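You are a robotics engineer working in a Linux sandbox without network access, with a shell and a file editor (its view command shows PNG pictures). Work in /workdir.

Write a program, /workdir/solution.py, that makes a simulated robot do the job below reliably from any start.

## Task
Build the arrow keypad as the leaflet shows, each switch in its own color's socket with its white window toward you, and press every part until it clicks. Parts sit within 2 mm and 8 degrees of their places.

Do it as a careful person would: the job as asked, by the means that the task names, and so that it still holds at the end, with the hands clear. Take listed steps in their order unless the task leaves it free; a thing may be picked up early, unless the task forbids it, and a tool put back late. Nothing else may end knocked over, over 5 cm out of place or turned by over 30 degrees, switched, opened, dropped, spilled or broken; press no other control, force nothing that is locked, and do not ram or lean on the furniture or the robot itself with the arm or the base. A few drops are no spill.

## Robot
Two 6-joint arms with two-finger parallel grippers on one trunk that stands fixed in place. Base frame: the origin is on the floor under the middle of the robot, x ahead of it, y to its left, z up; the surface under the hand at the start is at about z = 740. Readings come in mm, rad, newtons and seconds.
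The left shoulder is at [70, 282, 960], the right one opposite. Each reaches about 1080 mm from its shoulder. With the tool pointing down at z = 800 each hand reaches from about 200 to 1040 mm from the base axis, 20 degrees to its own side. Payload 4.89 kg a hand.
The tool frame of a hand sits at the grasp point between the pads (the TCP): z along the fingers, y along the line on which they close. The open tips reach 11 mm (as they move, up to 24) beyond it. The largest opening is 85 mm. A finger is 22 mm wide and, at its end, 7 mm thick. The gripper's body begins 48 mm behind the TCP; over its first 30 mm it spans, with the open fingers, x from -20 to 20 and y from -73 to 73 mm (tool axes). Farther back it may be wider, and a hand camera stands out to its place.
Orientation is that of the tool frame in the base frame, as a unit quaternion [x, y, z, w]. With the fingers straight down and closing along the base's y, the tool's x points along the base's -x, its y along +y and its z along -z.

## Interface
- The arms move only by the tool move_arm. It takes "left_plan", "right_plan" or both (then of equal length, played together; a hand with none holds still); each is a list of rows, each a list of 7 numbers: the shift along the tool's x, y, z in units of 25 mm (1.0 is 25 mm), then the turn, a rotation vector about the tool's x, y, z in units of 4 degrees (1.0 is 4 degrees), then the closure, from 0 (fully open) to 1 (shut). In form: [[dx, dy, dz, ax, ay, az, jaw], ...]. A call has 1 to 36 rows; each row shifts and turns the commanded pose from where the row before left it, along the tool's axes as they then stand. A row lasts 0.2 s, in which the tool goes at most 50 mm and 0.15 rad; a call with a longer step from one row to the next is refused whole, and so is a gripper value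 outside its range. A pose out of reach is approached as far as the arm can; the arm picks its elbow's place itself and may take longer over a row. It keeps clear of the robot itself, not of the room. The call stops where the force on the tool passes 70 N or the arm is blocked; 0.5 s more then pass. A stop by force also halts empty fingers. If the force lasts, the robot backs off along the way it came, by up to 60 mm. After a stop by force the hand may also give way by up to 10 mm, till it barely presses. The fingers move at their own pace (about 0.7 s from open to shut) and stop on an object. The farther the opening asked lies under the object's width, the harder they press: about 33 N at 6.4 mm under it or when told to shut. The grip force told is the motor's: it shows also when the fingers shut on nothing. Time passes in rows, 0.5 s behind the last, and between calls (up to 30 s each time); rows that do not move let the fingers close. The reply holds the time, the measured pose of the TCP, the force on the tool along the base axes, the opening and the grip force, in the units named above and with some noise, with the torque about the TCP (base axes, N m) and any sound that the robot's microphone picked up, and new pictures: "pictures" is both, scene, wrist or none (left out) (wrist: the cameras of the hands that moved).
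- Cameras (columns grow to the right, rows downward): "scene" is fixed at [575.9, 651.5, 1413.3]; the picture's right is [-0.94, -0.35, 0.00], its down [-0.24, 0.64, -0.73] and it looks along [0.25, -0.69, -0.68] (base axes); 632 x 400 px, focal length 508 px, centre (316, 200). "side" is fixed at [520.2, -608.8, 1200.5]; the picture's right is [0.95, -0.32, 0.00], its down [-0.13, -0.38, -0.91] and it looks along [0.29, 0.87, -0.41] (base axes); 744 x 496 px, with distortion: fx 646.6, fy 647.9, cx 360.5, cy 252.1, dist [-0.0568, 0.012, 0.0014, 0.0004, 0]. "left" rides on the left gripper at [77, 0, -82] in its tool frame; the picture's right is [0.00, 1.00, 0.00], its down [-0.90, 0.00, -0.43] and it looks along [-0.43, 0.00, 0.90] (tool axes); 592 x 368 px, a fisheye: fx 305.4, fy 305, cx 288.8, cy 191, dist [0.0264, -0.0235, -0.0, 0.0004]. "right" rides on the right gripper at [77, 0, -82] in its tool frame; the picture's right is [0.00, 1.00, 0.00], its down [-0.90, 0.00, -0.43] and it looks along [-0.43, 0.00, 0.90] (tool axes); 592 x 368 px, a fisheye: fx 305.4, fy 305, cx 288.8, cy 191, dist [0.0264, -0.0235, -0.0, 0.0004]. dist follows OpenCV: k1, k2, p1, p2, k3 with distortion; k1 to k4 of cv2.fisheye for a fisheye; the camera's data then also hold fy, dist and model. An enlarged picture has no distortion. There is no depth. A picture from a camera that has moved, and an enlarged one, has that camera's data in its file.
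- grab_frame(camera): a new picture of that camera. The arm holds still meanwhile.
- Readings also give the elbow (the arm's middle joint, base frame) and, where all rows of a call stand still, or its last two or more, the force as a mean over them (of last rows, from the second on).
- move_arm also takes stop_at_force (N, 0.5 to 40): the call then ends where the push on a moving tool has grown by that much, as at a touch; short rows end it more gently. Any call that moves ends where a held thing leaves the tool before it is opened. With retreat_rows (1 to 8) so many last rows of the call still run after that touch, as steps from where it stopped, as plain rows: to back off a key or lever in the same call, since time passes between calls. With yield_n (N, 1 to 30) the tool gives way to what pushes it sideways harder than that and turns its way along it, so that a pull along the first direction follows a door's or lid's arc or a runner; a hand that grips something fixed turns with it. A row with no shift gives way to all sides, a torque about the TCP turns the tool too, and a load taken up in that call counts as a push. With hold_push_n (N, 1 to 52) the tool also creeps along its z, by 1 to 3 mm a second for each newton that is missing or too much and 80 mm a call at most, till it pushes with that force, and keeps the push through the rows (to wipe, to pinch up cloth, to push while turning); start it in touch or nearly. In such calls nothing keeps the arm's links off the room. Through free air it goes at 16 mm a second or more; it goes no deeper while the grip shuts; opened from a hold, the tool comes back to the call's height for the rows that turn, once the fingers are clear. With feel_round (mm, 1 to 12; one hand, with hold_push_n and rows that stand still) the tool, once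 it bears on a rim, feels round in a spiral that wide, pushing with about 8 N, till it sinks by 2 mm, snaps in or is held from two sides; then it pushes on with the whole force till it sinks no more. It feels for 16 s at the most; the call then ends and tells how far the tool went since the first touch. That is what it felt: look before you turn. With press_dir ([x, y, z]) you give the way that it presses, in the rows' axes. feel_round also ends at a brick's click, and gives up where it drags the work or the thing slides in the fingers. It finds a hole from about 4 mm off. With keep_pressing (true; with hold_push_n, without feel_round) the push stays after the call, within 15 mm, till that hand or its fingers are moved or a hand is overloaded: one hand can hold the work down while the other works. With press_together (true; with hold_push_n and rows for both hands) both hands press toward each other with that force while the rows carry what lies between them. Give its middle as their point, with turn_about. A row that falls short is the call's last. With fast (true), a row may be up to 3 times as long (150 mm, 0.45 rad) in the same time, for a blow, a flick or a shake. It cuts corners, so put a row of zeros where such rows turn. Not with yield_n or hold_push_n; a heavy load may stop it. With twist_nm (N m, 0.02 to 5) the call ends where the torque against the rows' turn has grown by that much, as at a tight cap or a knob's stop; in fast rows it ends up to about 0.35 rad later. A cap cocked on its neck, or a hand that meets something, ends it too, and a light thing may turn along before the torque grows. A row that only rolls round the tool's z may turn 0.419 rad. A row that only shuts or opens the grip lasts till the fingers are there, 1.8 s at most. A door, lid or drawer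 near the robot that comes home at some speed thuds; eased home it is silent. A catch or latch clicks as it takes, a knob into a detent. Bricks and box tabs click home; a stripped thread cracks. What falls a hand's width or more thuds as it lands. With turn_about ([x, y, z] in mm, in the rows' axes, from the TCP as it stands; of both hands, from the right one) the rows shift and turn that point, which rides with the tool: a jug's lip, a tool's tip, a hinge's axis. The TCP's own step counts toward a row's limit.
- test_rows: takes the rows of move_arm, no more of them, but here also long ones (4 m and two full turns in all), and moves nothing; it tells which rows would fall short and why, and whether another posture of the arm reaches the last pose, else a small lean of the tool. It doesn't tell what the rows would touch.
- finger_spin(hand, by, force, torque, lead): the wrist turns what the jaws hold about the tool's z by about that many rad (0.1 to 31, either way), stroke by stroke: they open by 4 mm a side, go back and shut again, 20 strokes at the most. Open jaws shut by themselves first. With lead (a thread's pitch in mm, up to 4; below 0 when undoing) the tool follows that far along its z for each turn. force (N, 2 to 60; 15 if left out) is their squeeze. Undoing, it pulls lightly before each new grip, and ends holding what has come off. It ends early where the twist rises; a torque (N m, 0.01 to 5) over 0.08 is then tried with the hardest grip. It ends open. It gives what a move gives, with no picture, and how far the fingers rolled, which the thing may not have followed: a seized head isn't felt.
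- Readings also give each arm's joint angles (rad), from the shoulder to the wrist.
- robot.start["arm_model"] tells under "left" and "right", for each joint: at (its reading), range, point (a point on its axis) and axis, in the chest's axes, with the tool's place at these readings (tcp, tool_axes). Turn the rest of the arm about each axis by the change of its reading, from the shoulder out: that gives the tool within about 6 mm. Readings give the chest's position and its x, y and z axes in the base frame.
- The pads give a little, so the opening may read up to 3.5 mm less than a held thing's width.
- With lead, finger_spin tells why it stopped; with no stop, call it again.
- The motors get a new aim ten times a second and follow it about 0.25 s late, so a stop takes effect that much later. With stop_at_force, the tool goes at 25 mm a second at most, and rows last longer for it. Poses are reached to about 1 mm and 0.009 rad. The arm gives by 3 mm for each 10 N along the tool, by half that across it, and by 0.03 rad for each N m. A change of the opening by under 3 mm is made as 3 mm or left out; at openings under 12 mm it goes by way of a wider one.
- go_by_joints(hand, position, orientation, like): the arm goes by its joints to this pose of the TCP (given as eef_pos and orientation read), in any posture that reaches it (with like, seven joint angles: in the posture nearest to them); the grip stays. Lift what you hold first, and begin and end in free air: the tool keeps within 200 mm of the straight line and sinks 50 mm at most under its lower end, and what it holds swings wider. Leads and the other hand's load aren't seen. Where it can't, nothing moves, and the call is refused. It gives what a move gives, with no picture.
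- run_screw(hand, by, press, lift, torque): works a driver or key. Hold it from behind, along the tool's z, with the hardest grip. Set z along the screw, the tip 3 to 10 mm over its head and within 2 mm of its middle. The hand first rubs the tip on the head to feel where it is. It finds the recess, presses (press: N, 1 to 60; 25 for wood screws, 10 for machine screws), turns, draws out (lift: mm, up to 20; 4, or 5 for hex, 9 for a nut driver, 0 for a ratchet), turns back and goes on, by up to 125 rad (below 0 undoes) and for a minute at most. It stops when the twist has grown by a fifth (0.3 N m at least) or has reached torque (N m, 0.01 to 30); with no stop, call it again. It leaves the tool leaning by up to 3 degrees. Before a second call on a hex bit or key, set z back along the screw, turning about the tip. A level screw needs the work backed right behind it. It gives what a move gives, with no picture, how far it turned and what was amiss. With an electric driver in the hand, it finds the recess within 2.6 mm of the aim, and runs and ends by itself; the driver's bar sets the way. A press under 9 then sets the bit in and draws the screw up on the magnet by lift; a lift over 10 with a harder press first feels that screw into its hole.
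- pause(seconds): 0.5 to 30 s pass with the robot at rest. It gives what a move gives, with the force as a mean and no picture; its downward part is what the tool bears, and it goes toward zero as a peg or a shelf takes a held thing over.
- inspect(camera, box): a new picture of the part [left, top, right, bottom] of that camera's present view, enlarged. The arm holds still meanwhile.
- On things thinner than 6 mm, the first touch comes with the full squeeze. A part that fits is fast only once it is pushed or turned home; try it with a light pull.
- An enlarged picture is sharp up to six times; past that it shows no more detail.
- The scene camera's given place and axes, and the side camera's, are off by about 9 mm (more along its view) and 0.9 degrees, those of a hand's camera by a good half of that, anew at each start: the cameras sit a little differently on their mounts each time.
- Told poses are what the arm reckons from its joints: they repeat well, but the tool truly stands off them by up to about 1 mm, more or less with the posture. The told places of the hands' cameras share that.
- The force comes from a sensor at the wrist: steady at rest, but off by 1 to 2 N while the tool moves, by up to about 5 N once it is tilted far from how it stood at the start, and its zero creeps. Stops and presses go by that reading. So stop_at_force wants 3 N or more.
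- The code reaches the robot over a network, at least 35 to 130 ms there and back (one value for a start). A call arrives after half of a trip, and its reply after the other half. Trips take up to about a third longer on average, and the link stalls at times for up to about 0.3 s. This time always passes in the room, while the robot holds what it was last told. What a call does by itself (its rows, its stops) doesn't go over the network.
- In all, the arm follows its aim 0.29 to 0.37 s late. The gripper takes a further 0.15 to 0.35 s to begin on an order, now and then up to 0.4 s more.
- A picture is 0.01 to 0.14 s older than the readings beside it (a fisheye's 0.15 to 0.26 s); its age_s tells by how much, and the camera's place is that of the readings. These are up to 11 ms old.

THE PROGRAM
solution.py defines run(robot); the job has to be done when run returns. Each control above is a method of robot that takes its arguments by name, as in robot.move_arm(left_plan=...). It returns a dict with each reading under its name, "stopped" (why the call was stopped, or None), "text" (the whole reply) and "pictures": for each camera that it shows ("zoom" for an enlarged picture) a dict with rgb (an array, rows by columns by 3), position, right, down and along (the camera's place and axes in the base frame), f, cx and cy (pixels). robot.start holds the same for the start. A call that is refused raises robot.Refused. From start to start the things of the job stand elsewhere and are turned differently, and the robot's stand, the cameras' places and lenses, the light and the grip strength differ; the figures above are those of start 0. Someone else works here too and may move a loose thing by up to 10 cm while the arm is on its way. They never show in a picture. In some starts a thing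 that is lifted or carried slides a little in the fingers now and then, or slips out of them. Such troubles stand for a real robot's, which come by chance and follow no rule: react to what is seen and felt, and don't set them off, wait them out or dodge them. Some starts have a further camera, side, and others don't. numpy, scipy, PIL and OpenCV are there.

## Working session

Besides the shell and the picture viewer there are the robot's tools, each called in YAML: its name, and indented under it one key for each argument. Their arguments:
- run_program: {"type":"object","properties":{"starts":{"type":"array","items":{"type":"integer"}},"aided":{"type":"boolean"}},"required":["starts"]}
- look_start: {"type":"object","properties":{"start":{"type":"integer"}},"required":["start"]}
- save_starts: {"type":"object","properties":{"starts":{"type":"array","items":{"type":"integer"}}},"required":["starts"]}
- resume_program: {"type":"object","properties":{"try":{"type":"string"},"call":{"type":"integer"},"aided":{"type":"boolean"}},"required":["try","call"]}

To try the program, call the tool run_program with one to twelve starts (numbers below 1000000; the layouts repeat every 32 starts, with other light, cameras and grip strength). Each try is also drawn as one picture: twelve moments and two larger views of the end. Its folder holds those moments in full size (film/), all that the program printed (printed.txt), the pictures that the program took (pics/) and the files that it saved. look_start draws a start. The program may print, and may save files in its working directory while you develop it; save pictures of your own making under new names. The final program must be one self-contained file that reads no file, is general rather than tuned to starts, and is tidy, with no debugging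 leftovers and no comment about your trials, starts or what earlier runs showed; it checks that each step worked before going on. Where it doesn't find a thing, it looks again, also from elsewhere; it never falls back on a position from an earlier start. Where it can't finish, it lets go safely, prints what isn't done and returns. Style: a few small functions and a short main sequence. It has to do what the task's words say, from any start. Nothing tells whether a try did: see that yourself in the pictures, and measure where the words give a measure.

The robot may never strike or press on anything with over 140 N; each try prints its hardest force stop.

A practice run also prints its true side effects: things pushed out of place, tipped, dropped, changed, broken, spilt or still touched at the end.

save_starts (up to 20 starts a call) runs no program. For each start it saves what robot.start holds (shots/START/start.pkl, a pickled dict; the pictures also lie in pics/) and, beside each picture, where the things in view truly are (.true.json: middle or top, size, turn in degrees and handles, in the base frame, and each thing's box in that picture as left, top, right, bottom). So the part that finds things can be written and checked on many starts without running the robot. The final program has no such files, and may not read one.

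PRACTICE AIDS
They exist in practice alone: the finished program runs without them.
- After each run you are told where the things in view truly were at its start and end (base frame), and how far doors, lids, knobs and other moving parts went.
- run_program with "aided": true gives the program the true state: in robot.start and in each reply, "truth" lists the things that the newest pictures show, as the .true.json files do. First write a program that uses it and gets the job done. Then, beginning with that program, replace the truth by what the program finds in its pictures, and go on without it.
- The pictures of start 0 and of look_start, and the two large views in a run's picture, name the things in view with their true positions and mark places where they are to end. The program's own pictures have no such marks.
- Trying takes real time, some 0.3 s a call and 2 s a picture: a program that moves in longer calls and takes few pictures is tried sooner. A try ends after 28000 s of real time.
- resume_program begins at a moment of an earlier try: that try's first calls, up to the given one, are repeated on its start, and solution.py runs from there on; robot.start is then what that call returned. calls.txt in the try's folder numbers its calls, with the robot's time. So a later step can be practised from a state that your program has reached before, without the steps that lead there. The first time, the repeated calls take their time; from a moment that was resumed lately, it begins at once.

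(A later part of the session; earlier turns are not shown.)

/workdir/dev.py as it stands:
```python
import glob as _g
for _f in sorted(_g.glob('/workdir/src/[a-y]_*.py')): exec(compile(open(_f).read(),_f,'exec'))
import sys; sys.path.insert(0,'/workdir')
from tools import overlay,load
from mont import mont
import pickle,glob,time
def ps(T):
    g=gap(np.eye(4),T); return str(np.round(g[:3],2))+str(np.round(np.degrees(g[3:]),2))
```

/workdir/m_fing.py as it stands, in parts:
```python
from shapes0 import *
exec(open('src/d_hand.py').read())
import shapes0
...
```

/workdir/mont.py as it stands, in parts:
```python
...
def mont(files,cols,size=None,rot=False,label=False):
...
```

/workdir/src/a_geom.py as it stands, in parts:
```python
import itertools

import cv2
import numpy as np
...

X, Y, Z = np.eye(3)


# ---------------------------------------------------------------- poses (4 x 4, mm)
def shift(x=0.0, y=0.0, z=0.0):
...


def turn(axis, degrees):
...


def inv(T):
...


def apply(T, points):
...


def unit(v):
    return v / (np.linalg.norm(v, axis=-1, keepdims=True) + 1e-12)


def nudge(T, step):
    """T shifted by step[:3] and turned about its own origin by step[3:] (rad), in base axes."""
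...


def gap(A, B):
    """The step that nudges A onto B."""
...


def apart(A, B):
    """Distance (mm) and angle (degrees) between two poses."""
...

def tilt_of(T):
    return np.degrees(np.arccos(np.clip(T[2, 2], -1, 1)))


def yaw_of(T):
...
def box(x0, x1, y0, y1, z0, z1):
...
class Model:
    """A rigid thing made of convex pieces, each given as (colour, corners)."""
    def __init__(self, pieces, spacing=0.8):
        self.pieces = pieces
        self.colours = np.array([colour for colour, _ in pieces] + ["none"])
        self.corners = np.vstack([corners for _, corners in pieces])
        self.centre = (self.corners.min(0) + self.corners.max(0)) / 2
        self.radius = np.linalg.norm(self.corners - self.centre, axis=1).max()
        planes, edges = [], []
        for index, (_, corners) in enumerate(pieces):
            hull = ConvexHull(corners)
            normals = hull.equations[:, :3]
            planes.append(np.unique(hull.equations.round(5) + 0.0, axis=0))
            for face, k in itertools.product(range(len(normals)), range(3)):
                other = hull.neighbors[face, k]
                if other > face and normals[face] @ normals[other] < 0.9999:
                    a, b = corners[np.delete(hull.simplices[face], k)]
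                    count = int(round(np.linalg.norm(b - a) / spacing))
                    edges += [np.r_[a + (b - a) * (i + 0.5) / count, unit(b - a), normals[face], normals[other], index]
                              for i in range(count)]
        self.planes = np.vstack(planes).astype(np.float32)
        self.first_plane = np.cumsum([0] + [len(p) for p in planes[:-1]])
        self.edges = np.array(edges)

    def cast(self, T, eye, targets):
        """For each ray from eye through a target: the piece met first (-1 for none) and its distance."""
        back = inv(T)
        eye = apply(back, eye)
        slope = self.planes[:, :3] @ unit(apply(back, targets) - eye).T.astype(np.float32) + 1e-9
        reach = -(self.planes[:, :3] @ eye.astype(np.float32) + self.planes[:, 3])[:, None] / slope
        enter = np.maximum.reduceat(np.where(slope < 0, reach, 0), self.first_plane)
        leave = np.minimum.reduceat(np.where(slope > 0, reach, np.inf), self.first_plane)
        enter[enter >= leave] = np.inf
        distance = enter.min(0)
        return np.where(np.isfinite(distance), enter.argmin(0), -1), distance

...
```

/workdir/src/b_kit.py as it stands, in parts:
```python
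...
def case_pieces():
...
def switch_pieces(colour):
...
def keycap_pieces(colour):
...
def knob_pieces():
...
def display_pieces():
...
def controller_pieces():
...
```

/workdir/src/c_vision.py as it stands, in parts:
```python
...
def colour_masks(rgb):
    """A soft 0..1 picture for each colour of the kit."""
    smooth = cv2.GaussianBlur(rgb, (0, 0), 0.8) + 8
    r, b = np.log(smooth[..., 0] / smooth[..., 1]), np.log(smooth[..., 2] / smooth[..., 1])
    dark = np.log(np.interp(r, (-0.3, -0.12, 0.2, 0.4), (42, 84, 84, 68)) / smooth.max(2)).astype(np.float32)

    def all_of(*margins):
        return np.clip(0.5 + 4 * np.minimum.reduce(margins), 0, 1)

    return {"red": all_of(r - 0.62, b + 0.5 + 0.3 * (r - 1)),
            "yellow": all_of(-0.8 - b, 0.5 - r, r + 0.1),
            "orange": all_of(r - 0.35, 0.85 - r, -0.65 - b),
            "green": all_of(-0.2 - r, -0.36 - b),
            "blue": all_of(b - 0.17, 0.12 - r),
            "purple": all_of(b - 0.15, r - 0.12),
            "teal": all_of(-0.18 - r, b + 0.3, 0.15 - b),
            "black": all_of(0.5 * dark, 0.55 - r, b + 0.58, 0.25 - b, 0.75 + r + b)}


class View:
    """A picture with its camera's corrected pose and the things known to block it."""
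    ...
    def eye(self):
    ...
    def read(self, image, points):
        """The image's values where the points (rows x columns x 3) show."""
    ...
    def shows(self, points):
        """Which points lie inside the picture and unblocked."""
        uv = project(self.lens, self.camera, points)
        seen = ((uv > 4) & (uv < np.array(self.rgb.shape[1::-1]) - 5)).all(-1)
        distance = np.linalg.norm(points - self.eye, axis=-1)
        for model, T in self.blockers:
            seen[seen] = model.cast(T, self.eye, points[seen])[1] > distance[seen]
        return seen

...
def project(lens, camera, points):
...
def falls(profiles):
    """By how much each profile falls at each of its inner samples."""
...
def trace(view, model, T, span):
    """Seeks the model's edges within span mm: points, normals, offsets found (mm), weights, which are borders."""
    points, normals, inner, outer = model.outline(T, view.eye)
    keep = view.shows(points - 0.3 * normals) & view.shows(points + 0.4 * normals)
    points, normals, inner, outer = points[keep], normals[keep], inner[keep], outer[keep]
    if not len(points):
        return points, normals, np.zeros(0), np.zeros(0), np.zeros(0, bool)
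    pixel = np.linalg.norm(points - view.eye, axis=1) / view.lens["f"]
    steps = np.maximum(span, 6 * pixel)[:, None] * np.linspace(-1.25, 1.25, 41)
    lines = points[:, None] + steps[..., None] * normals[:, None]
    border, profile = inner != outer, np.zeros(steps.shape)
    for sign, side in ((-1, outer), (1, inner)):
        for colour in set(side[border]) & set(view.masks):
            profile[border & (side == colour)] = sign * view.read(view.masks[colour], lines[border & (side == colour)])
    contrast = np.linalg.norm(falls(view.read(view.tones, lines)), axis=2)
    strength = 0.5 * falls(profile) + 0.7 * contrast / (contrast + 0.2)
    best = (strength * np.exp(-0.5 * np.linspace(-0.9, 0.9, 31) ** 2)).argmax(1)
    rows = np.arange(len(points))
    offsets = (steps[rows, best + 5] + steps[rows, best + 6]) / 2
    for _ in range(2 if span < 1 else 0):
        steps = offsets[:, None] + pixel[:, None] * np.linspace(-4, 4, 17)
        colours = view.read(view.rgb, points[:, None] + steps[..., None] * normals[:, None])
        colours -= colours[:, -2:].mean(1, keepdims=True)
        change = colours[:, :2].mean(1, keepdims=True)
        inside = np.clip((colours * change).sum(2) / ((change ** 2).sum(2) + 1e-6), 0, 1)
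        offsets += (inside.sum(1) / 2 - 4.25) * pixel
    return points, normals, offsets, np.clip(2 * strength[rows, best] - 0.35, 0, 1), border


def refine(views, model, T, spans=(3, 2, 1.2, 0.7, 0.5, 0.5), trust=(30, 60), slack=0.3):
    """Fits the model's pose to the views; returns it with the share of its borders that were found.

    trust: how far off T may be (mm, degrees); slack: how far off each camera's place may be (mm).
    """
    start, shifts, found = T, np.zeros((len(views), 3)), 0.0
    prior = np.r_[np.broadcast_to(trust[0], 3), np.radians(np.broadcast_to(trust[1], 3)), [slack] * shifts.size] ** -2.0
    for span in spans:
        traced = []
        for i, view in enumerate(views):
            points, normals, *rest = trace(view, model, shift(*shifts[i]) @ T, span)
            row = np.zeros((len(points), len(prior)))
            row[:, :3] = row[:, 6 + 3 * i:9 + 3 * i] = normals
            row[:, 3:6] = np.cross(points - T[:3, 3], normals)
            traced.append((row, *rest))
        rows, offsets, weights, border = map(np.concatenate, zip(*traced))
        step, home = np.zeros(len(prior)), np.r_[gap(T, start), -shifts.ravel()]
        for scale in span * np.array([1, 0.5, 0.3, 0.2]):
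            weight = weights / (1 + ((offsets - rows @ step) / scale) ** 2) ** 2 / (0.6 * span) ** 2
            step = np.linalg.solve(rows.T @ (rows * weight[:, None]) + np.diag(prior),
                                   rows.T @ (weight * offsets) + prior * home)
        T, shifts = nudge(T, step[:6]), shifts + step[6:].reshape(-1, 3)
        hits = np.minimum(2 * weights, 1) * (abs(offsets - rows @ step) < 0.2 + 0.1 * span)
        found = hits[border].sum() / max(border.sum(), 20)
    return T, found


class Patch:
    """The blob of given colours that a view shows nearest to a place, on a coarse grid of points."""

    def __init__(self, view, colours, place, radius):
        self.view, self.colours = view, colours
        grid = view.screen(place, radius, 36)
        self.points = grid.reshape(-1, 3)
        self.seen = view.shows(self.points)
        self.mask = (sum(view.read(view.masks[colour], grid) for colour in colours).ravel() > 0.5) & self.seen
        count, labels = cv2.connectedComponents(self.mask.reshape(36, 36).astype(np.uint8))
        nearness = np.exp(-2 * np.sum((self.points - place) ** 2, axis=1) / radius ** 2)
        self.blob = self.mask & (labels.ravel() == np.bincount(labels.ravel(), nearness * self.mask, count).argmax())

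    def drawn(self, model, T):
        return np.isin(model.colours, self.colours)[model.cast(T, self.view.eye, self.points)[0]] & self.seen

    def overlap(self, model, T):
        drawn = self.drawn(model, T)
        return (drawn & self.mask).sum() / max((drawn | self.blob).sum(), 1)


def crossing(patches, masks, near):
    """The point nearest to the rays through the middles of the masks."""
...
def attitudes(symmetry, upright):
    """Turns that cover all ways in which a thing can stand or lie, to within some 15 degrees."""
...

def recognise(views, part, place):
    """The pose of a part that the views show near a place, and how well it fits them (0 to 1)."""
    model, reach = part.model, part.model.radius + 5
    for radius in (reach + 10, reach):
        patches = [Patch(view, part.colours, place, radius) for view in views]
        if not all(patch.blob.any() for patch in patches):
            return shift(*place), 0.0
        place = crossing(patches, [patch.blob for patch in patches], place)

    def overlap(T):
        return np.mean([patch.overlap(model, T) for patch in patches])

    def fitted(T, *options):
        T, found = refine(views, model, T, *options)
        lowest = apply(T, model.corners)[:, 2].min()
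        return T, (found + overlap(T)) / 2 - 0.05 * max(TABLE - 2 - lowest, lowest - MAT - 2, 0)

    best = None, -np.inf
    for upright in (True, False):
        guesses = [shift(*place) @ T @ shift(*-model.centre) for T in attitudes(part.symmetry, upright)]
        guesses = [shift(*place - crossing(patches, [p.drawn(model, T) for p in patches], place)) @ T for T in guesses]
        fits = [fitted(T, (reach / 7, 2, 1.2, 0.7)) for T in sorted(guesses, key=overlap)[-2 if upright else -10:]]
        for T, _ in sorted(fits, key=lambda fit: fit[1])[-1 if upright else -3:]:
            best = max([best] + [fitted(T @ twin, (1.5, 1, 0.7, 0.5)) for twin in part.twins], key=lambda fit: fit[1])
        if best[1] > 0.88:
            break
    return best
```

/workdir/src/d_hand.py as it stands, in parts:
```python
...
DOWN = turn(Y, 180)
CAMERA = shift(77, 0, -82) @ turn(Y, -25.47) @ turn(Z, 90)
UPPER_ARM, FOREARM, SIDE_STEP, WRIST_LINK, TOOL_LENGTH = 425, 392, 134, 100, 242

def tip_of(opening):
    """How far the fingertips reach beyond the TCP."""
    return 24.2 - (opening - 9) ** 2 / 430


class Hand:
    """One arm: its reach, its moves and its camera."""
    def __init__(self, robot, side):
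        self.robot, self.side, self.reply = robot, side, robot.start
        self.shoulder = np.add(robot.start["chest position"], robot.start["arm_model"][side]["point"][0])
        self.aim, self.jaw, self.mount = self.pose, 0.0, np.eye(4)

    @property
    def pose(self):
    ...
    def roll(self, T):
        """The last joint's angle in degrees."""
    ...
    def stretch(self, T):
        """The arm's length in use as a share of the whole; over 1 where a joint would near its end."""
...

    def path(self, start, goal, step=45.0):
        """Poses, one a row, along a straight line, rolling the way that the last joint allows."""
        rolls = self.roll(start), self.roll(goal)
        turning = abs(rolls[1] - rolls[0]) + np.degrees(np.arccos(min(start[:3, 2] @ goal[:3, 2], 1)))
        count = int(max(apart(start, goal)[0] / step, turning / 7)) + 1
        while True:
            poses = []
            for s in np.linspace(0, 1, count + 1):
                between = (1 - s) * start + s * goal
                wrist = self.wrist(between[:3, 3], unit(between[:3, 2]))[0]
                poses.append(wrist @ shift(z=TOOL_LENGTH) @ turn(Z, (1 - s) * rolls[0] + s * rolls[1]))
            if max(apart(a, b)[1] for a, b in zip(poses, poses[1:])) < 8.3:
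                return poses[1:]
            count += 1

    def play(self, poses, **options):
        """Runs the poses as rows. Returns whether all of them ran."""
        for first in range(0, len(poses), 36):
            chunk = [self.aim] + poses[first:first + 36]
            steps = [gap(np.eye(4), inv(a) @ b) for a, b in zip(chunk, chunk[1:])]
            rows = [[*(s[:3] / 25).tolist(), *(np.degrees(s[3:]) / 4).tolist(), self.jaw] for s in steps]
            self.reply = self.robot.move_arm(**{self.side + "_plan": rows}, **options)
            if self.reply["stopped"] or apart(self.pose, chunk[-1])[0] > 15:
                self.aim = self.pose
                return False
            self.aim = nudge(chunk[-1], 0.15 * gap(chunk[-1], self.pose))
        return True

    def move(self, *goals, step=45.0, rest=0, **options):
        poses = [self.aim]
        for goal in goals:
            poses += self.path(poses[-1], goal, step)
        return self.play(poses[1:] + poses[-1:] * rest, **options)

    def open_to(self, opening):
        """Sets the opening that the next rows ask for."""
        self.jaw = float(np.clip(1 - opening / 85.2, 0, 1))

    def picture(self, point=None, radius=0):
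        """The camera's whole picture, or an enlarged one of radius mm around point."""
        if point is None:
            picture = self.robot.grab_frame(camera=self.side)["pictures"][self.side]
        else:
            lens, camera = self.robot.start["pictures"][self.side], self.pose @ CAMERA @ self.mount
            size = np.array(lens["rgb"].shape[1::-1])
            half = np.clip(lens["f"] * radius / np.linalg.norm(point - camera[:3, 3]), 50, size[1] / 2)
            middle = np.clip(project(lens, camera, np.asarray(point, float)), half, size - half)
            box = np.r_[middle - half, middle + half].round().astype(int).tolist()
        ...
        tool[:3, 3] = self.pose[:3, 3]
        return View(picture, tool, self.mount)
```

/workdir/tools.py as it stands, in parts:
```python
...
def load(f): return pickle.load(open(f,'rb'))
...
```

```bash
cd /workdir && python3 - <<'EOF'
s=open('src/a_geom.py').read()
s=s.replace('''    def cast(self, T, eye, targets):''','''    def distance(self, T, points):
        """Roughly how far each point lies outside the thing (below 0: inside)."""
        heights = self.planes[:, :3] @ apply(inv(T), points).T + self.planes[:, 3:]
        return np.maximum.reduceat(heights, self.first_plane).min(0)

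    def cast(self, T, eye, targets):''')
s=s.replace('''def unit(v):''','''def rotated(T):
    """The turn of a pose without its shift."""
    return shift(*-T[:3, 3]) @ T


def unit(v):''')
s=s.replace("X, Y, Z = np.eye(3)\n","X, Y, Z = np.eye(3)\nTABLE, MAT = 740.0, 750.0\n")
s=s.replace('''def tilt_of(T):
    return np.degrees(np.arccos(np.clip(T[2, 2], -1, 1)))''','''def angle(a, b):
    return np.degrees(np.arccos(np.clip(unit(a) @ unit(b), -1, 1)))


def tilt_of(T):
    return angle(T[:3, 2], Z)''')
s=s.replace("        self.edges = np.array(edges)\n","        self.edges = np.array(edges).reshape(-1, 13)\n")
open('src/a_geom.py','w').write(s)

s=open('src/c_vision.py').read()
s=s.replace('''            "black": all_of(''','''            "white": all_of(-0.5 * dark - 0.05, r + 0.12, 0.24 - r, b + 0.25, 0.12 - b),
            "black": all_of(''')
s=s.replace("profile[border & (side == colour)] = sign * view.read(view.masks[colour], lines[border & (side == colour)])","use = border & (side == colour)\n            profile[use] += sign * view.read(view.masks[colour], lines[use])")
s=s.replace("strength = 0.5 * falls(profile) +","strength = 0.5 * np.tanh(1.5 * falls(profile)) +")
s=s.replace('''            seen[seen] = model.cast(T, self.eye, points[seen])[1] > distance[seen]
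''','''            if seen.any():
                seen[seen] = model.cast(T, self.eye, points[seen])[1] > distance[seen]
''')
old=s[s.index("def refine("):s.index("class Patch")]
new='''def refine(views, model, T, spans=(3, 2, 1.2, 0.7, 0.5), trust=(30, 60), calibrate=False):
    """Fits the model's pose to the views; returns it with the share of its borders that were found.

    trust: how far off T may be (mm, degrees). calibrate: the views' common camera mount is fitted as well.
    """
    start, shifts, found = T, np.zeros((len(views), 3)), 0.0
    mount = np.repeat([10, 0.03], 3) * (1 if calibrate else 1e-5)
    slack = np.full(shifts.size, 0.3 if len(views) > 1 else 1e-3)
    prior = np.r_[np.broadcast_to(trust[0], 3), np.radians(np.broadcast_to(trust[1], 3)), mount, slack] ** -2.0
    for span in spans:
        traced = []
        for i, view in enumerate(views):
            points, normals, *rest = trace(view, model, shift(*shifts[i]) @ T, span)
            row = np.zeros((len(points), len(prior)))
            row[:, :3] = row[:, 12 + 3 * i:15 + 3 * i] = normals
            row[:, 3:6] = np.cross(points - T[:3, 3], normals)
            row[:, 6:9] = -normals @ view.camera[:3, :3]
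            row[:, 9:12] = -np.cross(points - view.eye, normals) @ view.camera[:3, :3]
            traced.append((row, *rest))
        rows, offsets, weights, border = map(np.concatenate, zip(*traced))
        step, home = np.zeros(len(prior)), np.r_[gap(T, start), np.zeros(6), -shifts.ravel()]
        for scale in span * np.array([1, 0.5, 0.3, 0.2]):
            weight = weights / (1 + ((offsets - rows @ step) / scale) ** 2) ** 2 / (0.6 * span) ** 2
            step = np.linalg.solve(rows.T @ (rows * weight[:, None]) + np.diag(prior),
                                   rows.T @ (weight * offsets) + prior * home)
        T, shifts = nudge(T, step[:6]), shifts + step[12:].reshape(-1, 3)
        for view in views if calibrate else ():
            view.camera = view.camera @ nudge(np.eye(4), step[6:12])
        hits = np.minimum(2 * weights, 1) * (abs(offsets - rows @ step) < 0.2 + 0.15 * span)
        found = hits[border].sum() / max(border.sum(), 20)
    return T, found


def best_of(fits):
    return max(fits, key=lambda fit: fit[1])


'''
s=s.replace(old,new)
old=s[s.index("def recognise("):]
new='''def recognise(views, part, place):
    """The pose of a part that the views show near a place, and how well it fits them (0 to 1)."""
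    model, reach = part.model, part.model.radius + 5
    for radius in (reach + 8, reach):
        patches = [Patch(view, part.colours, place, radius) for view in views]
        if not any(patch.blob.any() for patch in patches):
            return shift(*place), 0.0
        place = crossing(patches, [patch.blob for patch in patches], place)

    def overlap(T):
        return np.mean([patch.overlap(model, T) for patch in patches])

    def fitted(T, *options):
        T, found = refine(views, model, T, *options)
        return T, (found + overlap(T)) / 2 - 0.05 * max(TABLE - 2 - apply(T, model.corners)[:, 2].min(), 0)

    best = shift(*place), 0.0
    for upright, count, trust in ((True, 2, (30, (0.05, 0.05, 60))), (False, 10, (30, 60))):
        guesses = [shift(*place) @ T @ shift(*-model.centre) for T in attitudes(part.symmetry, upright)]
        guesses = [shift(*place - crossing(patches, [p.drawn(model, T) for p in patches], place)) @ T for T in guesses]
        guesses = sorted(guesses, key=overlap)[-count:]
        if overlap(guesses[-1]) < 0.3:
            continue
        fits = sorted((fitted(T, (reach / 7, 2, 1.2, 0.7), trust) for T in guesses), key=lambda fit: -fit[1])
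        T, score = best_of(fitted(T @ twin, (1.5, 1, 0.7, 0.5), trust) for T, _ in fits[:3] for twin in part.twins)
        best = best_of([best, (T, score + 0.03 * upright)])
        if best[1] > 0.88:
            break
    return best


# ---------------------------------------------------------------- the table seen from above

CELL = 2.0
PLAN = np.stack(np.meshgrid(np.arange(280, 1100, CELL), np.arange(-600, 600, CELL), [0.0], indexing="ij"), -1)[:, :, 0]


def plan(views, height):
    """The colour masks of the views laid on the plane at a height, the nearer camera counting for more."""
    points = PLAN + height * Z
    weights = [view.shows(points) * (np.linalg.norm(points - view.eye, axis=-1) / 400) ** -8 for view in views]
    return {colour: (sum(weight * view.read(view.masks[colour], points) for view, weight in zip(views, weights))
                     / (sum(weights) + 1e-6)).astype(np.float32) for colour in views[0].masks}


def match(views, height, probes, yaws, blur, allowed=1.0):
    """The level pose at which the (colour, weight, x, y) probes find most of their colours."""
    masks = {colour: cv2.GaussianBlur(mask, (0, 0), blur / CELL) for colour, mask in plan(views, height).items()}
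    fits = []
    for yaw in yaws:
        score = 0
        for colour, weight, x, y in probes:
            rows, columns, _ = apply(turn(Z, yaw), (x, y, 0)) / CELL
            score += weight * cv2.warpAffine(masks[colour], np.array([[1, 0, -columns], [0, 1, -rows]]), PLAN.shape[1::-1])
        score = score * allowed / sum(max(probe[1], 0) for probe in probes)
        fits.append((shift(*PLAN.reshape(-1, 3)[score.argmax()] + height * Z) @ turn(Z, yaw), score.max()))
    return best_of(fits)


def blobs(views, colours):
    """Places where the views show patches of the colours that are as large as a part, with their colours."""
    found = []
    for view in views:
        masks = plan([view], MAT + 3)
        for colour in colours:
            count, _, stats, middles = cv2.connectedComponentsWithStats(cv2.morphologyEx(
                (masks[colour] > 0.5).astype(np.uint8), cv2.MORPH_OPEN, np.ones((5, 5) if colour == "black" else (2, 2))))
            for (*_, width, length, area), (column, row) in zip(stats[1:], middles[1:]):
                if area * CELL ** 2 > 30 and max(width, length) * CELL < 80:
                    place = PLAN[0, 0] + (row * CELL, column * CELL, MAT + 3)
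                    found.append((colour == "black", np.linalg.norm(place - view.eye), tuple(place), colour))
    places = []
    for *_, place, colour in sorted(found):
        if all(np.linalg.norm(place - other) > (14 if colour in (its, "black") else 6) for other, its in places):
            places.append((np.array(place), colour))
    return places
'''
s=s.replace(old,new)
open('src/c_vision.py','w').write(s)

s=open('src/d_hand.py').read()
s=s.replace('''def tip_of(opening):''','''PAD = [(side * (6.5 + 4.5 * np.cos(a)), 4.5 * np.sin(a) - 4.5) for side in (-1, 1) for a in np.radians([0, 30, 60, 90])]
FINGER = Model([("rough", np.array([(x, y, z) for x, z in PAD + [(-11, -37.5), (11, -37.5)] for y in (0, 7)])),
                ("rough", np.vstack([box(-7.1, 7.1, 5, 11, -40, -6.7), box(-7.1, 7.1, 5, 13.4, -40, -9.2)])),
                ("rough", box(-14, 14, 3, 30, -80, -36))], spacing=2.5)
FINGER_BALLS = np.array([(*point, 0.8) for point in FINGER.edges[:, :3] if point[2] > -26] + [(0, 15, -42, 21)])
BODY_BALLS = np.array([(0, side * y, z, r) for side in (-1, 1) for y, z, r in ((38, -42, 25), (54, -70, 27), (20, -68, 28))]
                      + [(0, 0, -105, 45), (0, 0, -140, 47), (-40, 0, -100, 31), (82, 0, -102, 26), (52, 0, -112, 25),
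                         (0, 0, -190, 52), (0, 0, -TOOL_LENGTH, 68)])


def tip_of(opening):''').replace("242\n\n\nPAD","242\nPAD")
s=s.replace('''        self.aim, self.jaw, self.mount = self.pose, 0.0, np.eye(4)
''','''        self.aim, self.jaw, self.mount = self.pose, 0.0, np.eye(4)
        self.clicks = 0
''')
s=s.replace('''    def path(self''','''    def balls(self, T, opening):
        """Centres and radii of balls that enclose the fingers, the gripper and the wrist, with a margin."""
        finger = FINGER_BALLS + (0, opening / 2, tip_of(opening), 0)
        balls = np.vstack([finger, finger * (1, -1, 1, 1), BODY_BALLS])
        wrist, normal = self.wrist(T[:3, 3], T[:3, 2])
        joint = apply(wrist, WRIST_LINK * X) + np.outer((-90, 0, 90), normal)
        return np.vstack([apply(T, balls[:, :3]), joint]), np.r_[balls[:, 3], 70, 70, 70]

    def path(self''')
old=s[s.index("    def play(self"):s.index("    def open_to")]
new='''    def play(self, poses, **options):
        """Runs the poses as rows. Returns whether all of them ran."""
        for first in range(0, len(poses), 36):
            chunk = [self.aim] + poses[first:first + 36]
            steps = [gap(np.eye(4), inv(a) @ b) for a, b in zip(chunk, chunk[1:])]
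            rows = [[*(s[:3] / 25).tolist(), *(np.degrees(s[3:]) / 4).tolist(), self.jaw] for s in steps]
            self.reply = self.robot.move_arm(**{self.side + "_plan": rows}, **options)
            self.clicks += len(re.findall(r"heard:.*(?:snap|click)", self.reply["text"]))
            miss = apart(self.pose, chunk[-1])[0]
            if self.reply["stopped"] or miss > 15:
                self.aim = self.pose
                return False
            self.aim = nudge(chunk[-1], np.clip(miss / 1.2, 0.3, 1) * gap(chunk[-1], self.pose))
        return True

    def move(self, *goals, step=45.0, **options):
        poses = [self.aim]
        for goal in goals:
            poses += self.path(poses[-1], goal, step)
        return self.play(poses[1:] + poses[-1:] * 3, **options)

    def grip(self, opening):
        """Moves the fingers alone, and waits for them."""
        self.open_to(opening)
        self.play([self.aim] * 4)

'''
s=s.replace(old,new)
s=s.replace('''        return View(picture, tool, self.mount)
''','''        finger = shift(0, self.opening / 2, tip_of(self.opening))
        return View(picture, tool, self.mount, [(FINGER, tool @ turn(Z, a) @ finger) for a in (0, 180)])
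''')
s=s.replace("np.degrees(np.arccos(min(start[:3, 2] @ goal[:3, 2], 1)))","angle(start[:3, 2], goal[:3, 2])")
open('src/d_hand.py','w').write(s)
s=open('src/a_geom.py').read().replace("import itertools\n","import itertools\nimport re\n"); open('src/a_geom.py','w').write(s)
EOF
cat > src/e_parts.py <<'EOF'
# ---------------------------------------------------------------- the parts and how to hold them

class Part:
    """A thing of the kit.

    faces: (direction in degrees, width) of each pair of faces to grip, which span the heights in band about middle;
    tips: the height of the fingertips in a straight grip; rests: tilts at which it may be set down, best first;
    seat: its place on the case; entry: how far above that it meets its socket; top: the height to press on.
    """

    def __init__(self, name, colours, pieces, symmetry, faces, band, tips, rests=(0,), seat=(0, 0, 0), entry=0, top=0,
                 middle=(0, 0), spacing=0.7):
        self.name, self.colours, self.model, self.symmetry = name, colours.split(), Model(pieces, spacing), symmetry
        self.faces, self.band, self.tips, self.middle, self.rests = faces, band, tips, middle, rests
        self.seat, self.entry, self.top = shift(*seat), entry, top
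        self.round = symmetry == 1
        self.twins = ([np.eye(4), shift(z=top) @ turn(X, 180)] if self.round
                      else [turn(Z, a) for a in range(0, 360, symmetry)])
        self.needs, self.pose, self.done = None, None, False

    @property
    def centre(self):
        return apply(self.pose, self.model.centre)

    def straight_grips(self):
        """Tool poses in the part's frame with the fingers along its axis, each with the width that they close on."""
        return [(shift(*self.middle, self.tips + tip_of(width)) @ turn(Z, direction + side) @ DOWN, width)
                for direction, width in self.faces for side in (-90, 90)]

    def slanted_grips(self):
        """Grips from all round the closing line, each with its width and the share of the faces that it covers."""
        face = np.array([(x, 0, z) for x in np.linspace(-6, 6, 7) * (not self.round) for z in np.linspace(*self.band, 5)])
        for (straight, width), pitch in itertools.product(self.straight_grips(), np.arange(-180, 180, 6)):
            base = shift(*self.middle, np.mean(self.band)) @ rotated(straight) @ turn(Y, pitch)
            if (self.pose @ base)[2, 2] > -0.4:
                continue
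            x, _, z = apply(turn(Y, -pitch), face - np.mean(self.band) * Z).T
            for across, deep in itertools.product((-9, -6, -3, 0, 3, 6, 9), (1, 2.5, 4, 6)):
                inside = np.hypot(np.maximum(abs(x - across) - 6.5, 0), np.maximum(z - deep + 4.5, 0)) < 4.2
                if inside.mean() > 0.3:
                    yield base @ shift(across, 0, deep - tip_of(width)), width, inside.mean()


def make_case():
    return Part("case", "white", case_pieces(), 360, [(0, 42.4)], (2, 8.5), 1.8, middle=DISPLAY_AT, spacing=1.5)


def make_parts():
    """The parts in the leaflet's order."""
    modules = [Part("display", "blue black orange", display_pieces(), 180, [(90, 26), (0, 44)], (0, 1.5), -1.8,
                    (0, 90), (*DISPLAY_AT, 10.8), 5.9, 3.95),
               Part("controller", "purple black", controller_pieces(), 180, [(0, 21), (90, 51.2)], (0, 1.5), -1.5,
                    (0, 90), (*CONTROLLER_AT, 10.8), 5.9, 2.6)]
    switches = [Part(f"{colour} switch", colour, switch_pieces(colour), 90, [(0, 15.6), (90, 15.6)], (0, 2.5), -1.2,
                     (0, 75), (*place, 0), 8.3, 10.3) for colour, place in SOCKETS.items()]
    keycaps = [Part(f"{colour} keycap", colour, keycap_pieces(colour), 90, [(0, 18), (90, 18)], (0, 4), 1.3,
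                    (0, 12, 24, 105), (*place, 7), 3.3, 12.1) for colour, place in SOCKETS.items()]
    knobs = [Part(f"{name} knob", "black", knob_pieces(), 1, [(a, 20) for a in range(0, 180, 30)], (2, 14), 4,
                  (0, 10, 90), (*place, 3), 10, 15.8) for name, place in zip(("back", "front"), SHAFTS)]
    for keycap, switch in zip(keycaps, switches):
        keycap.needs = switch
    return modules + switches + keycaps + knobs
EOF
cat > src/f_bench.py <<'EOF'


# ---------------------------------------------------------------- the bench

class Unfinished(Exception):
    """The job can't go on."""


def solid(*pieces):
    return Model([("rough", corners) for corners in pieces], spacing=1000)


TABLE_TOP = solid(box(-500, 2000, -1500, 1500, 0, TABLE))
BOARD = Model([("teal", box(-120, 120, -220, 220, -0.1, 0)), ("rough", box(-121, 121, -221, 221, -12, -0.1))], spacing=6)
SWITCH_RACK = solid(box(-67, -38, 98, 214, -1, 6))
NEIGHBOURS = solid(box(-125, 135, -700, -228, -10, 1), box(-90, 90, -330, -234, 0, 66), box(-80, 50, -600, -330, 0, 100),
                   box(-150, 75, 319, 750, -10, 1), box(103, 400, 222, 800, -10, 6), box(110, 400, 234, 800, 0, 85),
                   box(125, 400, 310, 800, 0, 380))
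LEAFLET = solid(np.vstack([box(0, 200, -900, 222, -1, 10), box(180, 200, -900, 222, -1, 270)]))
LEAN_OF_VIEWS = 35, 48, 22


class Bench:
    """What is known of the table, and the moves that keep clear of it."""

    def __init__(self, robot):
        self.hands = [Hand(robot, side) for side in ("left", "right")]
        self.case, self.parts = make_case(), make_parts()
        self.mat = self.leaflet = self.busy = None
        self.dismissed = []

    def fixtures(self):
        if self.mat is None:
            return []
        return [(BOARD, self.mat), (SWITCH_RACK, self.mat), (NEIGHBOURS, self.mat), (LEAFLET, self.leaflet)]

    def things(self, but=None):
        """The (model, pose) of all that stands on the table."""
        loose = [part for part in [self.case] + self.parts if part.pose is not None and not part.done]
        return self.fixtures() + [(part.model, part.pose) for part in loose if part is not but]

    def room(self, points, radii=0.0, but=None):
        """The least distance of the balls from all things."""
        least = (points[:, 2] - radii).min() - TABLE
        for model, T in self.things(but):
            near = np.linalg.norm(points - apply(T, model.centre), axis=1) - radii < model.radius + least
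            if near.any():
                least = min(least, (model.distance(T, points[near]) - (radii + 0 * near)[near]).min())
        return least

    def fits(self, hand, poses, opening, but=None, margin=0.0):
        """Whether the hand reaches the poses without touching anything."""
        return (all(hand.stretch(T) < 1 for T in poses)
                and all(self.room(*hand.balls(T, opening), but) > margin for T in poses))

    def nearest_hand(self, place):
        return min(self.hands, key=lambda hand: np.linalg.norm(hand.shoulder - place) - 60 * (hand is self.busy))

    def park(self, hand):
        self.lift_over(hand, shift(380, 560 * np.sign(hand.shoulder[1]), 1060) @ DOWN)

    def travel(self, hand, goal, load=None, below=0.0, step=45.0):
        """Takes the hand to a pose in free air, once the other is out of the way. below: how low its load hangs."""
        if hand is not self.busy:
            self.park(self.hands[hand is self.hands[0]])
            self.busy = hand
        return self.lift_over(hand, goal, load, below, step)

    def lift_over(self, hand, goal, load=None, below=0.0, step=45.0):
        """Goes up, across and down, by the lowest way that is clear."""
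        opening = max(hand.opening, 85.2 * (1 - hand.jaw))

        def room(T):
            return self.room(*hand.balls(T, opening), load) if hand.stretch(T) < 1.02 else -100

        def raised(T, height, back):
            return shift(-back, 0, max(height - T[2, 3], 0)) @ T

        enough, ways = min(room(hand.aim), room(goal), 12) - 1, []
        for height, back in itertools.product(MAT + 70 + below + np.array([0, 35, 80, 140, 220]), (0, 80)):
            stops = [hand.aim, raised(hand.aim, height, 0), raised(hand.aim, height, back), raised(goal, height, back),
                     raised(goal, height, 0), goal]
            poses = [T for a, b in zip(stops, stops[1:]) if max(apart(a, b)) > 0.01 for T in hand.path(a, b, step)]
            ways.append((poses, min(map(room, poses), default=enough)))
            if ways[-1][1] >= enough:
                break
        poses, least = best_of(ways)
        return least > -3 and hand.play(poses + [goal] * 3)

    def viewpoints(self, hand, target, distance, but):
        """Tool poses from which the camera sees the target, each with its line of sight and a cost."""
        for lean, heading, further in itertools.product(LEAN_OF_VIEWS, range(0, 360, 30), (0, 50)):
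            T = turn(Z, heading) @ turn(Y, CAMERA_LEAN - lean) @ DOWN
            sight = (T @ CAMERA)[:3, 2]
            T = shift(*target - (distance + further) * sight - (T @ CAMERA)[:3, 3]) @ T
            if self.fits(hand, [T], 70, margin=10):
                hidden = self.room(target - np.outer(np.arange(10, 120, 5), sight), but=but) < 0
                yield T, sight, 0.6 * abs(lean - LEAN_OF_VIEWS[0]) + 0.2 * further + 40 * hidden

    def look(self, hand, target, radius, count=2, distance=165, but=None):
        """Enlarged views of the target from well separated directions."""
        options, sights, views = list(self.viewpoints(hand, target, distance, but)), [], []
        hand.open_to(70)
        while options and len(views) < count:
            costs = [cost + 0.06 * abs(hand.roll(T) - hand.roll(hand.aim)) - min([50] + [angle(sight, s) for s in sights])
                     for T, sight, cost in options]
            T, sight, _ = options.pop(int(np.argmin(costs)))
            if self.travel(hand, T):
                sights.append(sight)
                views.append(hand.picture(target, radius))
        return views

    def survey(self, attempt):
        """Whole pictures of the table from above; each further attempt looks from other places."""
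        views, heading = [], (0, 90, -90)[attempt % 3]
        for hand in sorted(self.hands, key=lambda hand: hand is not self.busy):
            for x in (490, 770) if heading == 0 else (500, 790):
                side = np.sign(hand.shoulder[1])
                y = {0: 190, 90: 260, -90: 60}[heading] * side
                hand.open_to(85.2)
                if self.travel(hand, shift(x, y, 1040) @ turn(Z, -side * heading) @ DOWN):
                    views.append(hand.picture())
        if not views:
            raise Unfinished("the hands can't get over the table")
        return views

    def find_fixtures(self, views):
        """Finds the mat and the foot of the leaflet. Returns whether the mat was seen."""
        rim = [(side * 120, y, side, 0) for side in (-1, 1) for y in range(-200, 201, 50)]
        rim += [(x, side * 220, 0, side) for side in (-1, 1) for x in range(-100, 101, 25)]
        probes = [("teal", sign, x - 3 * sign * u, y - 3 * sign * v) for x, y, u, v in rim for sign in (1, -1)]
        mat, score = match(views, MAT, probes, range(-6, 7, 2), 3)
        if score < 0.25:
            return False
        self.mat = refine(views, BOARD, mat, (8, 6, 4), ((10, 10, 0.01), (0.01, 0.01, 3)))[0]
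        x, y, _ = np.moveaxis(apply(inv(self.mat), PLAN), -1, 0)
        probes = [("white", sign, 4 * sign, y) for y in range(-180, 181, 20) for sign in (1, -1)]
        self.leaflet = match(views, TABLE, probes, range(-8, 9), 2, (x > 124) & (x < 230) & (abs(y) < 3))[0]
        return True

    def spot_case(self, views):
        """The case's rough pose in survey pictures, or None."""
        probes = [(colour, 4, *place) for colour, place in SOCKETS.items()]
        probes += [("white", 0.25, *place) for place in ((-78, 0), (-35, 0), (-35, -38), (-40, 40), (40, 10), (75, 8),
                                                         (60, -38), (42, 40))]
        for view in views:
            view.blockers += self.fixtures()[2:]
        T, score = match(views, MAT + 17, probes, range(0, 360, 5), 5)
        return T if score > 0.15 else None

    def measure_case(self, hand, guess, calibrate=False):
        """Fits the case to close views, and with calibrate the camera's mount too. Returns whether that worked."""
        self.case.pose = guess
        views = self.look(hand, guess[:3, 3], 95, 4 if calibrate else 2, 200, self.case)
        for x, y in ((0, 0), (10, 0), (-10, 0), (0, 10), (0, -10)) if len(views) > 1 + calibrate else ():
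            for view in views:
                view.camera = view.tool @ CAMERA @ hand.mount
            T, found = refine(views, self.case.model, shift(x, y) @ guess, (12, 9, 7, 5, 4, 3, 2, 1.2, 0.9, 0.9),
                              calibrate=calibrate)
            LOG("case", hand.side, ps(T), round(found, 2), ps(inv(views[0].tool @ CAMERA) @ views[0].camera))
            if found > 0.6:
                self.case.pose, hand.mount = T, inv(views[0].tool @ CAMERA) @ views[0].camera
                return True
        return False

    def find_case(self, calibrate=False):
        """Looks for the case, and with calibrate measures on it how both cameras sit."""
        for attempt in range(4):
            views = self.survey(attempt)
            guess = self.spot_case(views) if self.mat is not None or self.find_fixtures(views) else None
            if guess is not None:
                first = self.nearest_hand(guess[:3, 3])
                others = [hand for hand in self.hands if calibrate and hand is not first]
                if self.measure_case(first, guess, calibrate) and all(
                        self.measure_case(hand, self.case.pose, True) for hand in others):
                    return
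        raise Unfinished("the case was not found")

    def identify(self, place, wanted):
        """Looks closely at a place and notes the pose of the one of the wanted parts that lies there, if any."""
        radius = max(part.model.radius for part in wanted) + 14
        views, hand = [], self.nearest_hand(place)
        for count in (2, 4):
            views = self.look(hand, place, radius, count)
            if not views:
                break
            for view in views:
                view.blockers += [(part.model, part.pose) for part in self.parts if part.pose is not None and not part.done]
            (T, part), score = best_of(((T, part), score) for part in wanted for T, score in [recognise(views, part, place)])
            LOG("seen", part.name, round(score, 2), apply(T, part.model.centre).round(1), "tilt", round(tilt_of(T), 1))
            if score > (0.72 if count == 2 else 0.62):
                spin = np.degrees(np.arctan2(-T[2, 0], T[2, 1])) if tilt_of(T) > 3 else -yaw_of(T)
                part.pose = T @ turn(Z, spin * part.round)
                return part
            if score < 0.35:
                break
        return None

    def find_parts(self, attempt=0):
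        """Surveys the table: forgets the parts that have gone and identifies those that are new."""
        views = self.survey(attempt)
        self.find_fixtures(views)
        for view in views:
            view.blockers += self.fixtures()[2:] + [(self.case.model, shift(z=2) @ self.case.pose)]
        loose = [part for part in self.parts if not part.done]
        places = blobs(views, {part.colours[0] for part in loose})
        for part in loose:
            if part.pose is not None and not any(self.explains(part, *blob) for blob in places):
                part.pose = None
        for place, colour in sorted(places, key=lambda blob: (blob[1] == "black", blob[0][1] * self.busy.shoulder[1] * -1)):
            wanted = [part for part in loose if part.pose is None and colour in [part.colours[0], "black"]]
            known = any(self.explains(part, place, colour) for part in loose if part.pose is not None)
            if wanted and not known:
                self.identify(place, wanted)

    @staticmethod
    def explains(part, place, colour):
        colours = {*part.model.colours, "black"} | ({"yellow", "red"} if "orange" in part.colours else set())
        return colour in colours and part.model.distance(part.pose, place[None])[0] < 8
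EOF
sed -i 's/^CAMERA = shift(77, 0, -82) @ turn(Y, -25.47) @ turn(Z, 90)/CAMERA_LEAN = 25.47\nCAMERA = shift(77, 0, -82) @ turn(Y, -CAMERA_LEAN) @ turn(Z, 90)/' src/d_hand.py
cat >> dev.py <<'EOF'
def LOG(*a): print(*a)
EOF
cat > m_s.py <<'EOF'
exec(open('dev.py').read())
class R: pass
ims=[]
for s in (1,3,8,12,20,22):
    D=load(f'runs/013_start{s}/survey.pkl'); r=R(); r.start=load(f'shots/{s}/start.pkl'); b=Bench(r); t0=time.time()
    V=[View(p,tool,np.eye(4),[(FINGER,tool@turn(Z,a)@shift(0,42.6,tip_of(85.2))) for a in (0,180)]) for p,tool,side,tr in D]
    TR={(t['name'],tuple(t['centre'])):t for d in D for t in d[3]}
    ok=b.find_fixtures(V); C=b.spot_case(V); c=[t for t in TR.values() if 'case' in t['name']][0]
    print(s,ps(b.mat),'leaflet',ps(inv(b.mat)@b.leaflet),'case',(C[:2,3]-c['centre'][:2]).round(),round((yaw_of(C)-c['yaw']+180)%360-180),'%.1f'%(time.time()-t0))
    for v in V: v.blockers+=[(b.case.model,shift(z=2)@C)]
    B=blobs(V,['red','green','blue','yellow','purple','black']); used=set()
    for t in TR.values():
        if any(w in t['name'] for w in ('key sw','keycap','knob','module')):
            near=[i for i,(p,c) in enumerate(B) if np.linalg.norm(p[:2]-t['centre'][:2])<(25 if 'module' in t['name'] else 15)]; used|=set(near)
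            if len(near)!=1: print('   ',t['name'],[(B[i][1],(B[i][0]-t['centre'])[:2].round().tolist()) for i in near])
    print('   extra',[(c,apply(inv(b.mat),p)[:2].round().tolist()) for i,(p,c) in enumerate(B) if i not in used],'%.1f'%(time.time()-t0))
    if s in (3,12):
        for v in V[1::2]:
            im=v.rgb[...,::-1].astype(np.uint8).copy()
            for m,T in b.fixtures():
                for q in apply(T,Model(m.pieces,4).edges[:,:3]):
                    u=project(v.lens,v.camera,q)
                    if abs(u).max()<1000: cv2.circle(im,(int(u[0]),int(u[1])),0,(255,0,255),-1)
            ims.append(im[::-1,::-1])
cv2.imwrite('v/a.png',mont([np.ascontiguousarray(i) for i in ims],2,900))
EOF
export OMP_NUM_THREADS=1 OPENBLAS_NUM_THREADS=1; python3 m_s.py
```

```text
1 [802.05 -16.95 750.  ][-0.    0.   -0.18] leaflet [177.94   1.52 -10.  ][ 0.   -0.    2.18] case [ 165. -462.] -180 4.6
    purple controller module [('purple', [11.0, 16.0]), ('purple', [-14.0, 14.0]), ('purple', [-4.0, 4.0])]
    display module [('blue', [3.0, -10.0]), ('blue', [0.0, 25.0]), ('blue', [-14.0, -4.0]), ('black', [6.0, 6.0])]
    red key switch [('red', [-8.0, 9.0]), ('red', [9.0, 9.0])]
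   extra [('green', [-222.0, 168.0]), ('blue', [30.0, 327.0]), ('blue', [31.0, 389.0]), ('red', [117.0, 116.0]), ('green', [30.0, 453.0]), ('green', [31.0, 516.0]), ('blue', [102.0, -130.0]), ('red', [30.0, 581.0]), ('purple', [0.0, -3.0]), ('blue', [16.0, 325.0]), ('red', [8.0, -2.0]), ('yellow', [86.0, 272.0]), ('yellow', [104.0, 307.0]), ('black', [-421.0, -85.0]), ('black', [-418.0, -67.0]), ('black', [-24.0, -25.0]), ('black', [-24.0, -2.0]), ('black', [-24.0, 21.0]), ('black', [156.0, 53.0]), ('black', [-135.0, 387.0]), ('black', [-97.0, -332.0]), ('black', [183.0, -332.0]), ('black', [-95.0, 60.0]), ('black', [-61.0, -68.0]), ('black', [28.0, 12.0]), ('black', [198.0, -575.0]), ('black', [-264.0, 310.0]), ('black', [8.0, -120.0]), ('black', [185.0, -244.0]), ('black', [13.0, -211.0])] 7.0
3 [ 607.72 -222.71  750.  ][ 0.   -0.   -0.37] leaflet [146.3   -2.34 -10.  ][-0.    0.    0.37] case [182. 770.] -21 4.4
    display module [('blue', [10.0, 16.0]), ('blue', [6.0, -19.0]), ('blue', [11.0, -3.0])]
    red key switch [('red', [7.0, 4.0]), ('red', [-0.0, -10.0])]
    knurled knob [('black', [11.0, 4.0]), ('black', [1.0, -7.0])]
   extra [('blue', [35.0, 396.0]), ('green', [33.0, 461.0]), ('blue', [34.0, 334.0]), ('blue', [-89.0, 395.0]), ('green', [31.0, 525.0]), ('green', [-25.0, 462.0]), ('red', [27.0, 590.0]), ('red', [25.0, 653.0]), ('yellow', [21.0, 715.0]), ('yellow', [-98.0, 716.0]), ('yellow', [-60.0, 715.0]), ('yellow', [-40.0, 715.0]), ('yellow', [-101.0, 775.0]), ('yellow', [-24.0, 776.0]), ('purple', [-122.0, -38.0]), ('blue', [-130.0, -42.0]), ('blue', [123.0, 820.0]), ('red', [38.0, 647.0]), ('black', [68.0, 602.0]), ('black', [-108.0, 46.0]), ('black', [-50.0, 18.0]), ('black', [-70.0, 520.0])] 6.5
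8 [857.1   29.25 750.  ][ 0.   -0.   -1.18] leaflet [184.89   2.56 -10.  ][-0.    0.    1.18] case [ 5. -5.] -1 4.4
    purple controller module [('purple', [0.0, 2.0]), ('purple', [13.0, -16.0])]
    display module [('blue', [-12.0, -10.0]), ('blue', [11.0, 11.0]), ('blue', [11.0, -17.0]), ('black', [-0.0, 0.0])]
    blue key switch [('blue', [14.0, -2.0]), ('blue', [2.0, 7.0])]
    red key switch [('red', [12.0, 5.0]), ('red', [-2.0, -4.0])]
    red keycap [('red', [2.0, 6.0]), ('red', [-9.0, -8.0])]
   extra [('blue', [39.0, 335.0]), ('blue', [39.0, 400.0]), ('yellow', [-82.0, 147.0]), ('green', [38.0, 469.0]), ('yellow', [130.0, -88.0]), ('blue', [-81.0, 3.0]), ('green', [37.0, 535.0]), ('blue', [44.0, 119.0]), ('blue', [53.0, 398.0]), ('blue', [24.0, 318.0]), ('blue', [23.0, 381.0]), ('yellow', [150.0, -95.0]), ('blue', [8.0, 316.0]), ('green', [12.0, 441.0]), ('green', [12.0, 503.0]), ('black', [-169.0, -401.0]), ('black', [-100.0, -220.0]), ('black', [-324.0, 264.0]), ('black', [-85.0, -223.0])] 6.9
12 [796.99  36.41 750.  ][ 0.   -0.    0.38] leaflet [175.01   0.42 -10.  ][-0.    0.   -3.38] case [ -7. 209.] 108 4.4
    purple controller module [('purple', [-5.0, -3.0]), ('purple', [-19.0, 6.0]), ('black', [0.0, -18.0])]
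    display module [('blue', [-6.0, 8.0]), ('blue', [7.0, -23.0])]
    blue key switch []
    red key switch []
    yellow key switch []
    yellow keycap []
   extra [('blue', [43.0, 320.0]), ('blue', [42.0, 383.0]), ('green', [43.0, 449.0]), ('green', [43.0, 513.0]), ('green', [86.0, 177.0]), ('green', [28.0, 509.0]), ('blue', [29.0, 322.0]), ('blue', [28.0, 386.0]), ('green', [29.0, 452.0]), ('black', [-46.0, -21.0]), ('black', [-42.0, -39.0]), ('black', [-36.0, -67.0]), ('black', [-51.0, 6.0]), ('black', [146.0, -395.0]), ('black', [-115.0, -393.0]), ('black', [156.0, -35.0]), ('black', [-70.0, 19.0]), ('black', [-53.0, -78.0]), ('black', [-87.0, -471.0]), ('black', [-258.0, 265.0]), ('black', [89.0, 349.0])] 6.9
20 [854.35 -17.82 750.  ][0.   0.   0.41] leaflet [157.65  -1.31 -10.  ][-0.   -0.   -0.41] case [ 11. 576.] 90 4.3
    display module [('blue', [-7.0, 11.0]), ('black', [8.0, 9.0])]
    green key switch [('green', [-6.0, 7.0]), ('green', [9.0, 3.0])]
    blue keycap [('blue', [-6.0, 7.0]), ('blue', [9.0, 8.0])]
    red keycap [('red', [7.0, 11.0]), ('red', [-9.0, 7.0])]
    knurled knob [('black', [-4.0, 4.0]), ('black', [10.0, 10.0])]
    knurled knob [('black', [-4.0, -0.0]), ('black', [11.0, 1.0])]
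   extra [('blue', [-203.0, -30.0]), ('blue', [-33.0, 4.0]), ('blue', [-17.0, -1.0]), ('blue', [38.0, 327.0]), ('purple', [-13.0, 6.0]), ('blue', [-151.0, -31.0]), ('blue', [-23.0, -17.0]), ('blue', [39.0, 389.0]), ('green', [38.0, 454.0]), ('purple', [116.0, 42.0]), ('blue', [-103.0, 183.0]), ('green', [39.0, 516.0]), ('yellow', [0.0, 200.0]), ('green', [-86.0, 286.0]), ('blue', [-108.0, -498.0]), ('blue', [-3.0, 5.0]), ('blue', [-89.0, -503.0]), ('purple', [14.0, 4.0]), ('blue', [-84.0, 183.0]), ('blue', [-85.0, -527.0]), ('blue', [-85.0, -544.0]), ('blue', [34.0, 343.0]), ('blue', [122.0, 37.0]), ('blue', [35.0, 409.0]), ('purple', [143.0, 25.0]), ('green', [41.0, 478.0]), ('black', [-28.0, 28.0]), ('black', [-19.0, -42.0]), ('black', [14.0, 96.0]), ('black', [144.0, 45.0]), ('black', [129.0, 56.0]), ('black', [-147.0, 62.0]), ('black', [-95.0, -467.0]), ('black', [-68.0, 177.0]), ('black', [-316.0, 316.0]), ('black', [153.0, -82.0])] 7.0
22 [795.55  89.27 750.  ][ 0.    0.   -1.83] leaflet [170.47   2.17 -10.  ][-0.   -0.    3.83] case [160. 401.] -33 4.6
    purple controller module [('purple', [3.0, 1.0]), ('red', [-5.0, -3.0]), ('red', [-15.0, 13.0])]
    display module [('blue', [5.0, -2.0]), ('blue', [9.0, -18.0]), ('blue', [16.0, 13.0])]
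    knurled knob [('black', [-5.0, 1.0]), ('black', [4.0, -10.0])]
   extra [('blue', [-88.0, -448.0]), ('blue', [128.0, -360.0]), ('blue', [39.0, 318.0]), ('blue', [-132.0, -9.0]), ('blue', [-117.0, 3.0]), ('blue', [-113.0, -27.0]), ('blue', [-84.0, -642.0]), ('blue', [-85.0, -546.0]), ('blue', [-84.0, -580.0]), ('blue', [-16.0, 125.0]), ('green', [32.0, 507.0]), ('blue', [-61.0, -636.0]), ('yellow', [-95.0, 233.0]), ('black', [-122.0, -48.0]), ('black', [-91.0, -522.0]), ('black', [-149.0, -6.0]), ('black', [-125.0, 19.0]), ('black', [-108.0, 18.0]), ('black', [10.0, -216.0]), ('black', [-263.0, 202.0])] 6.9
```

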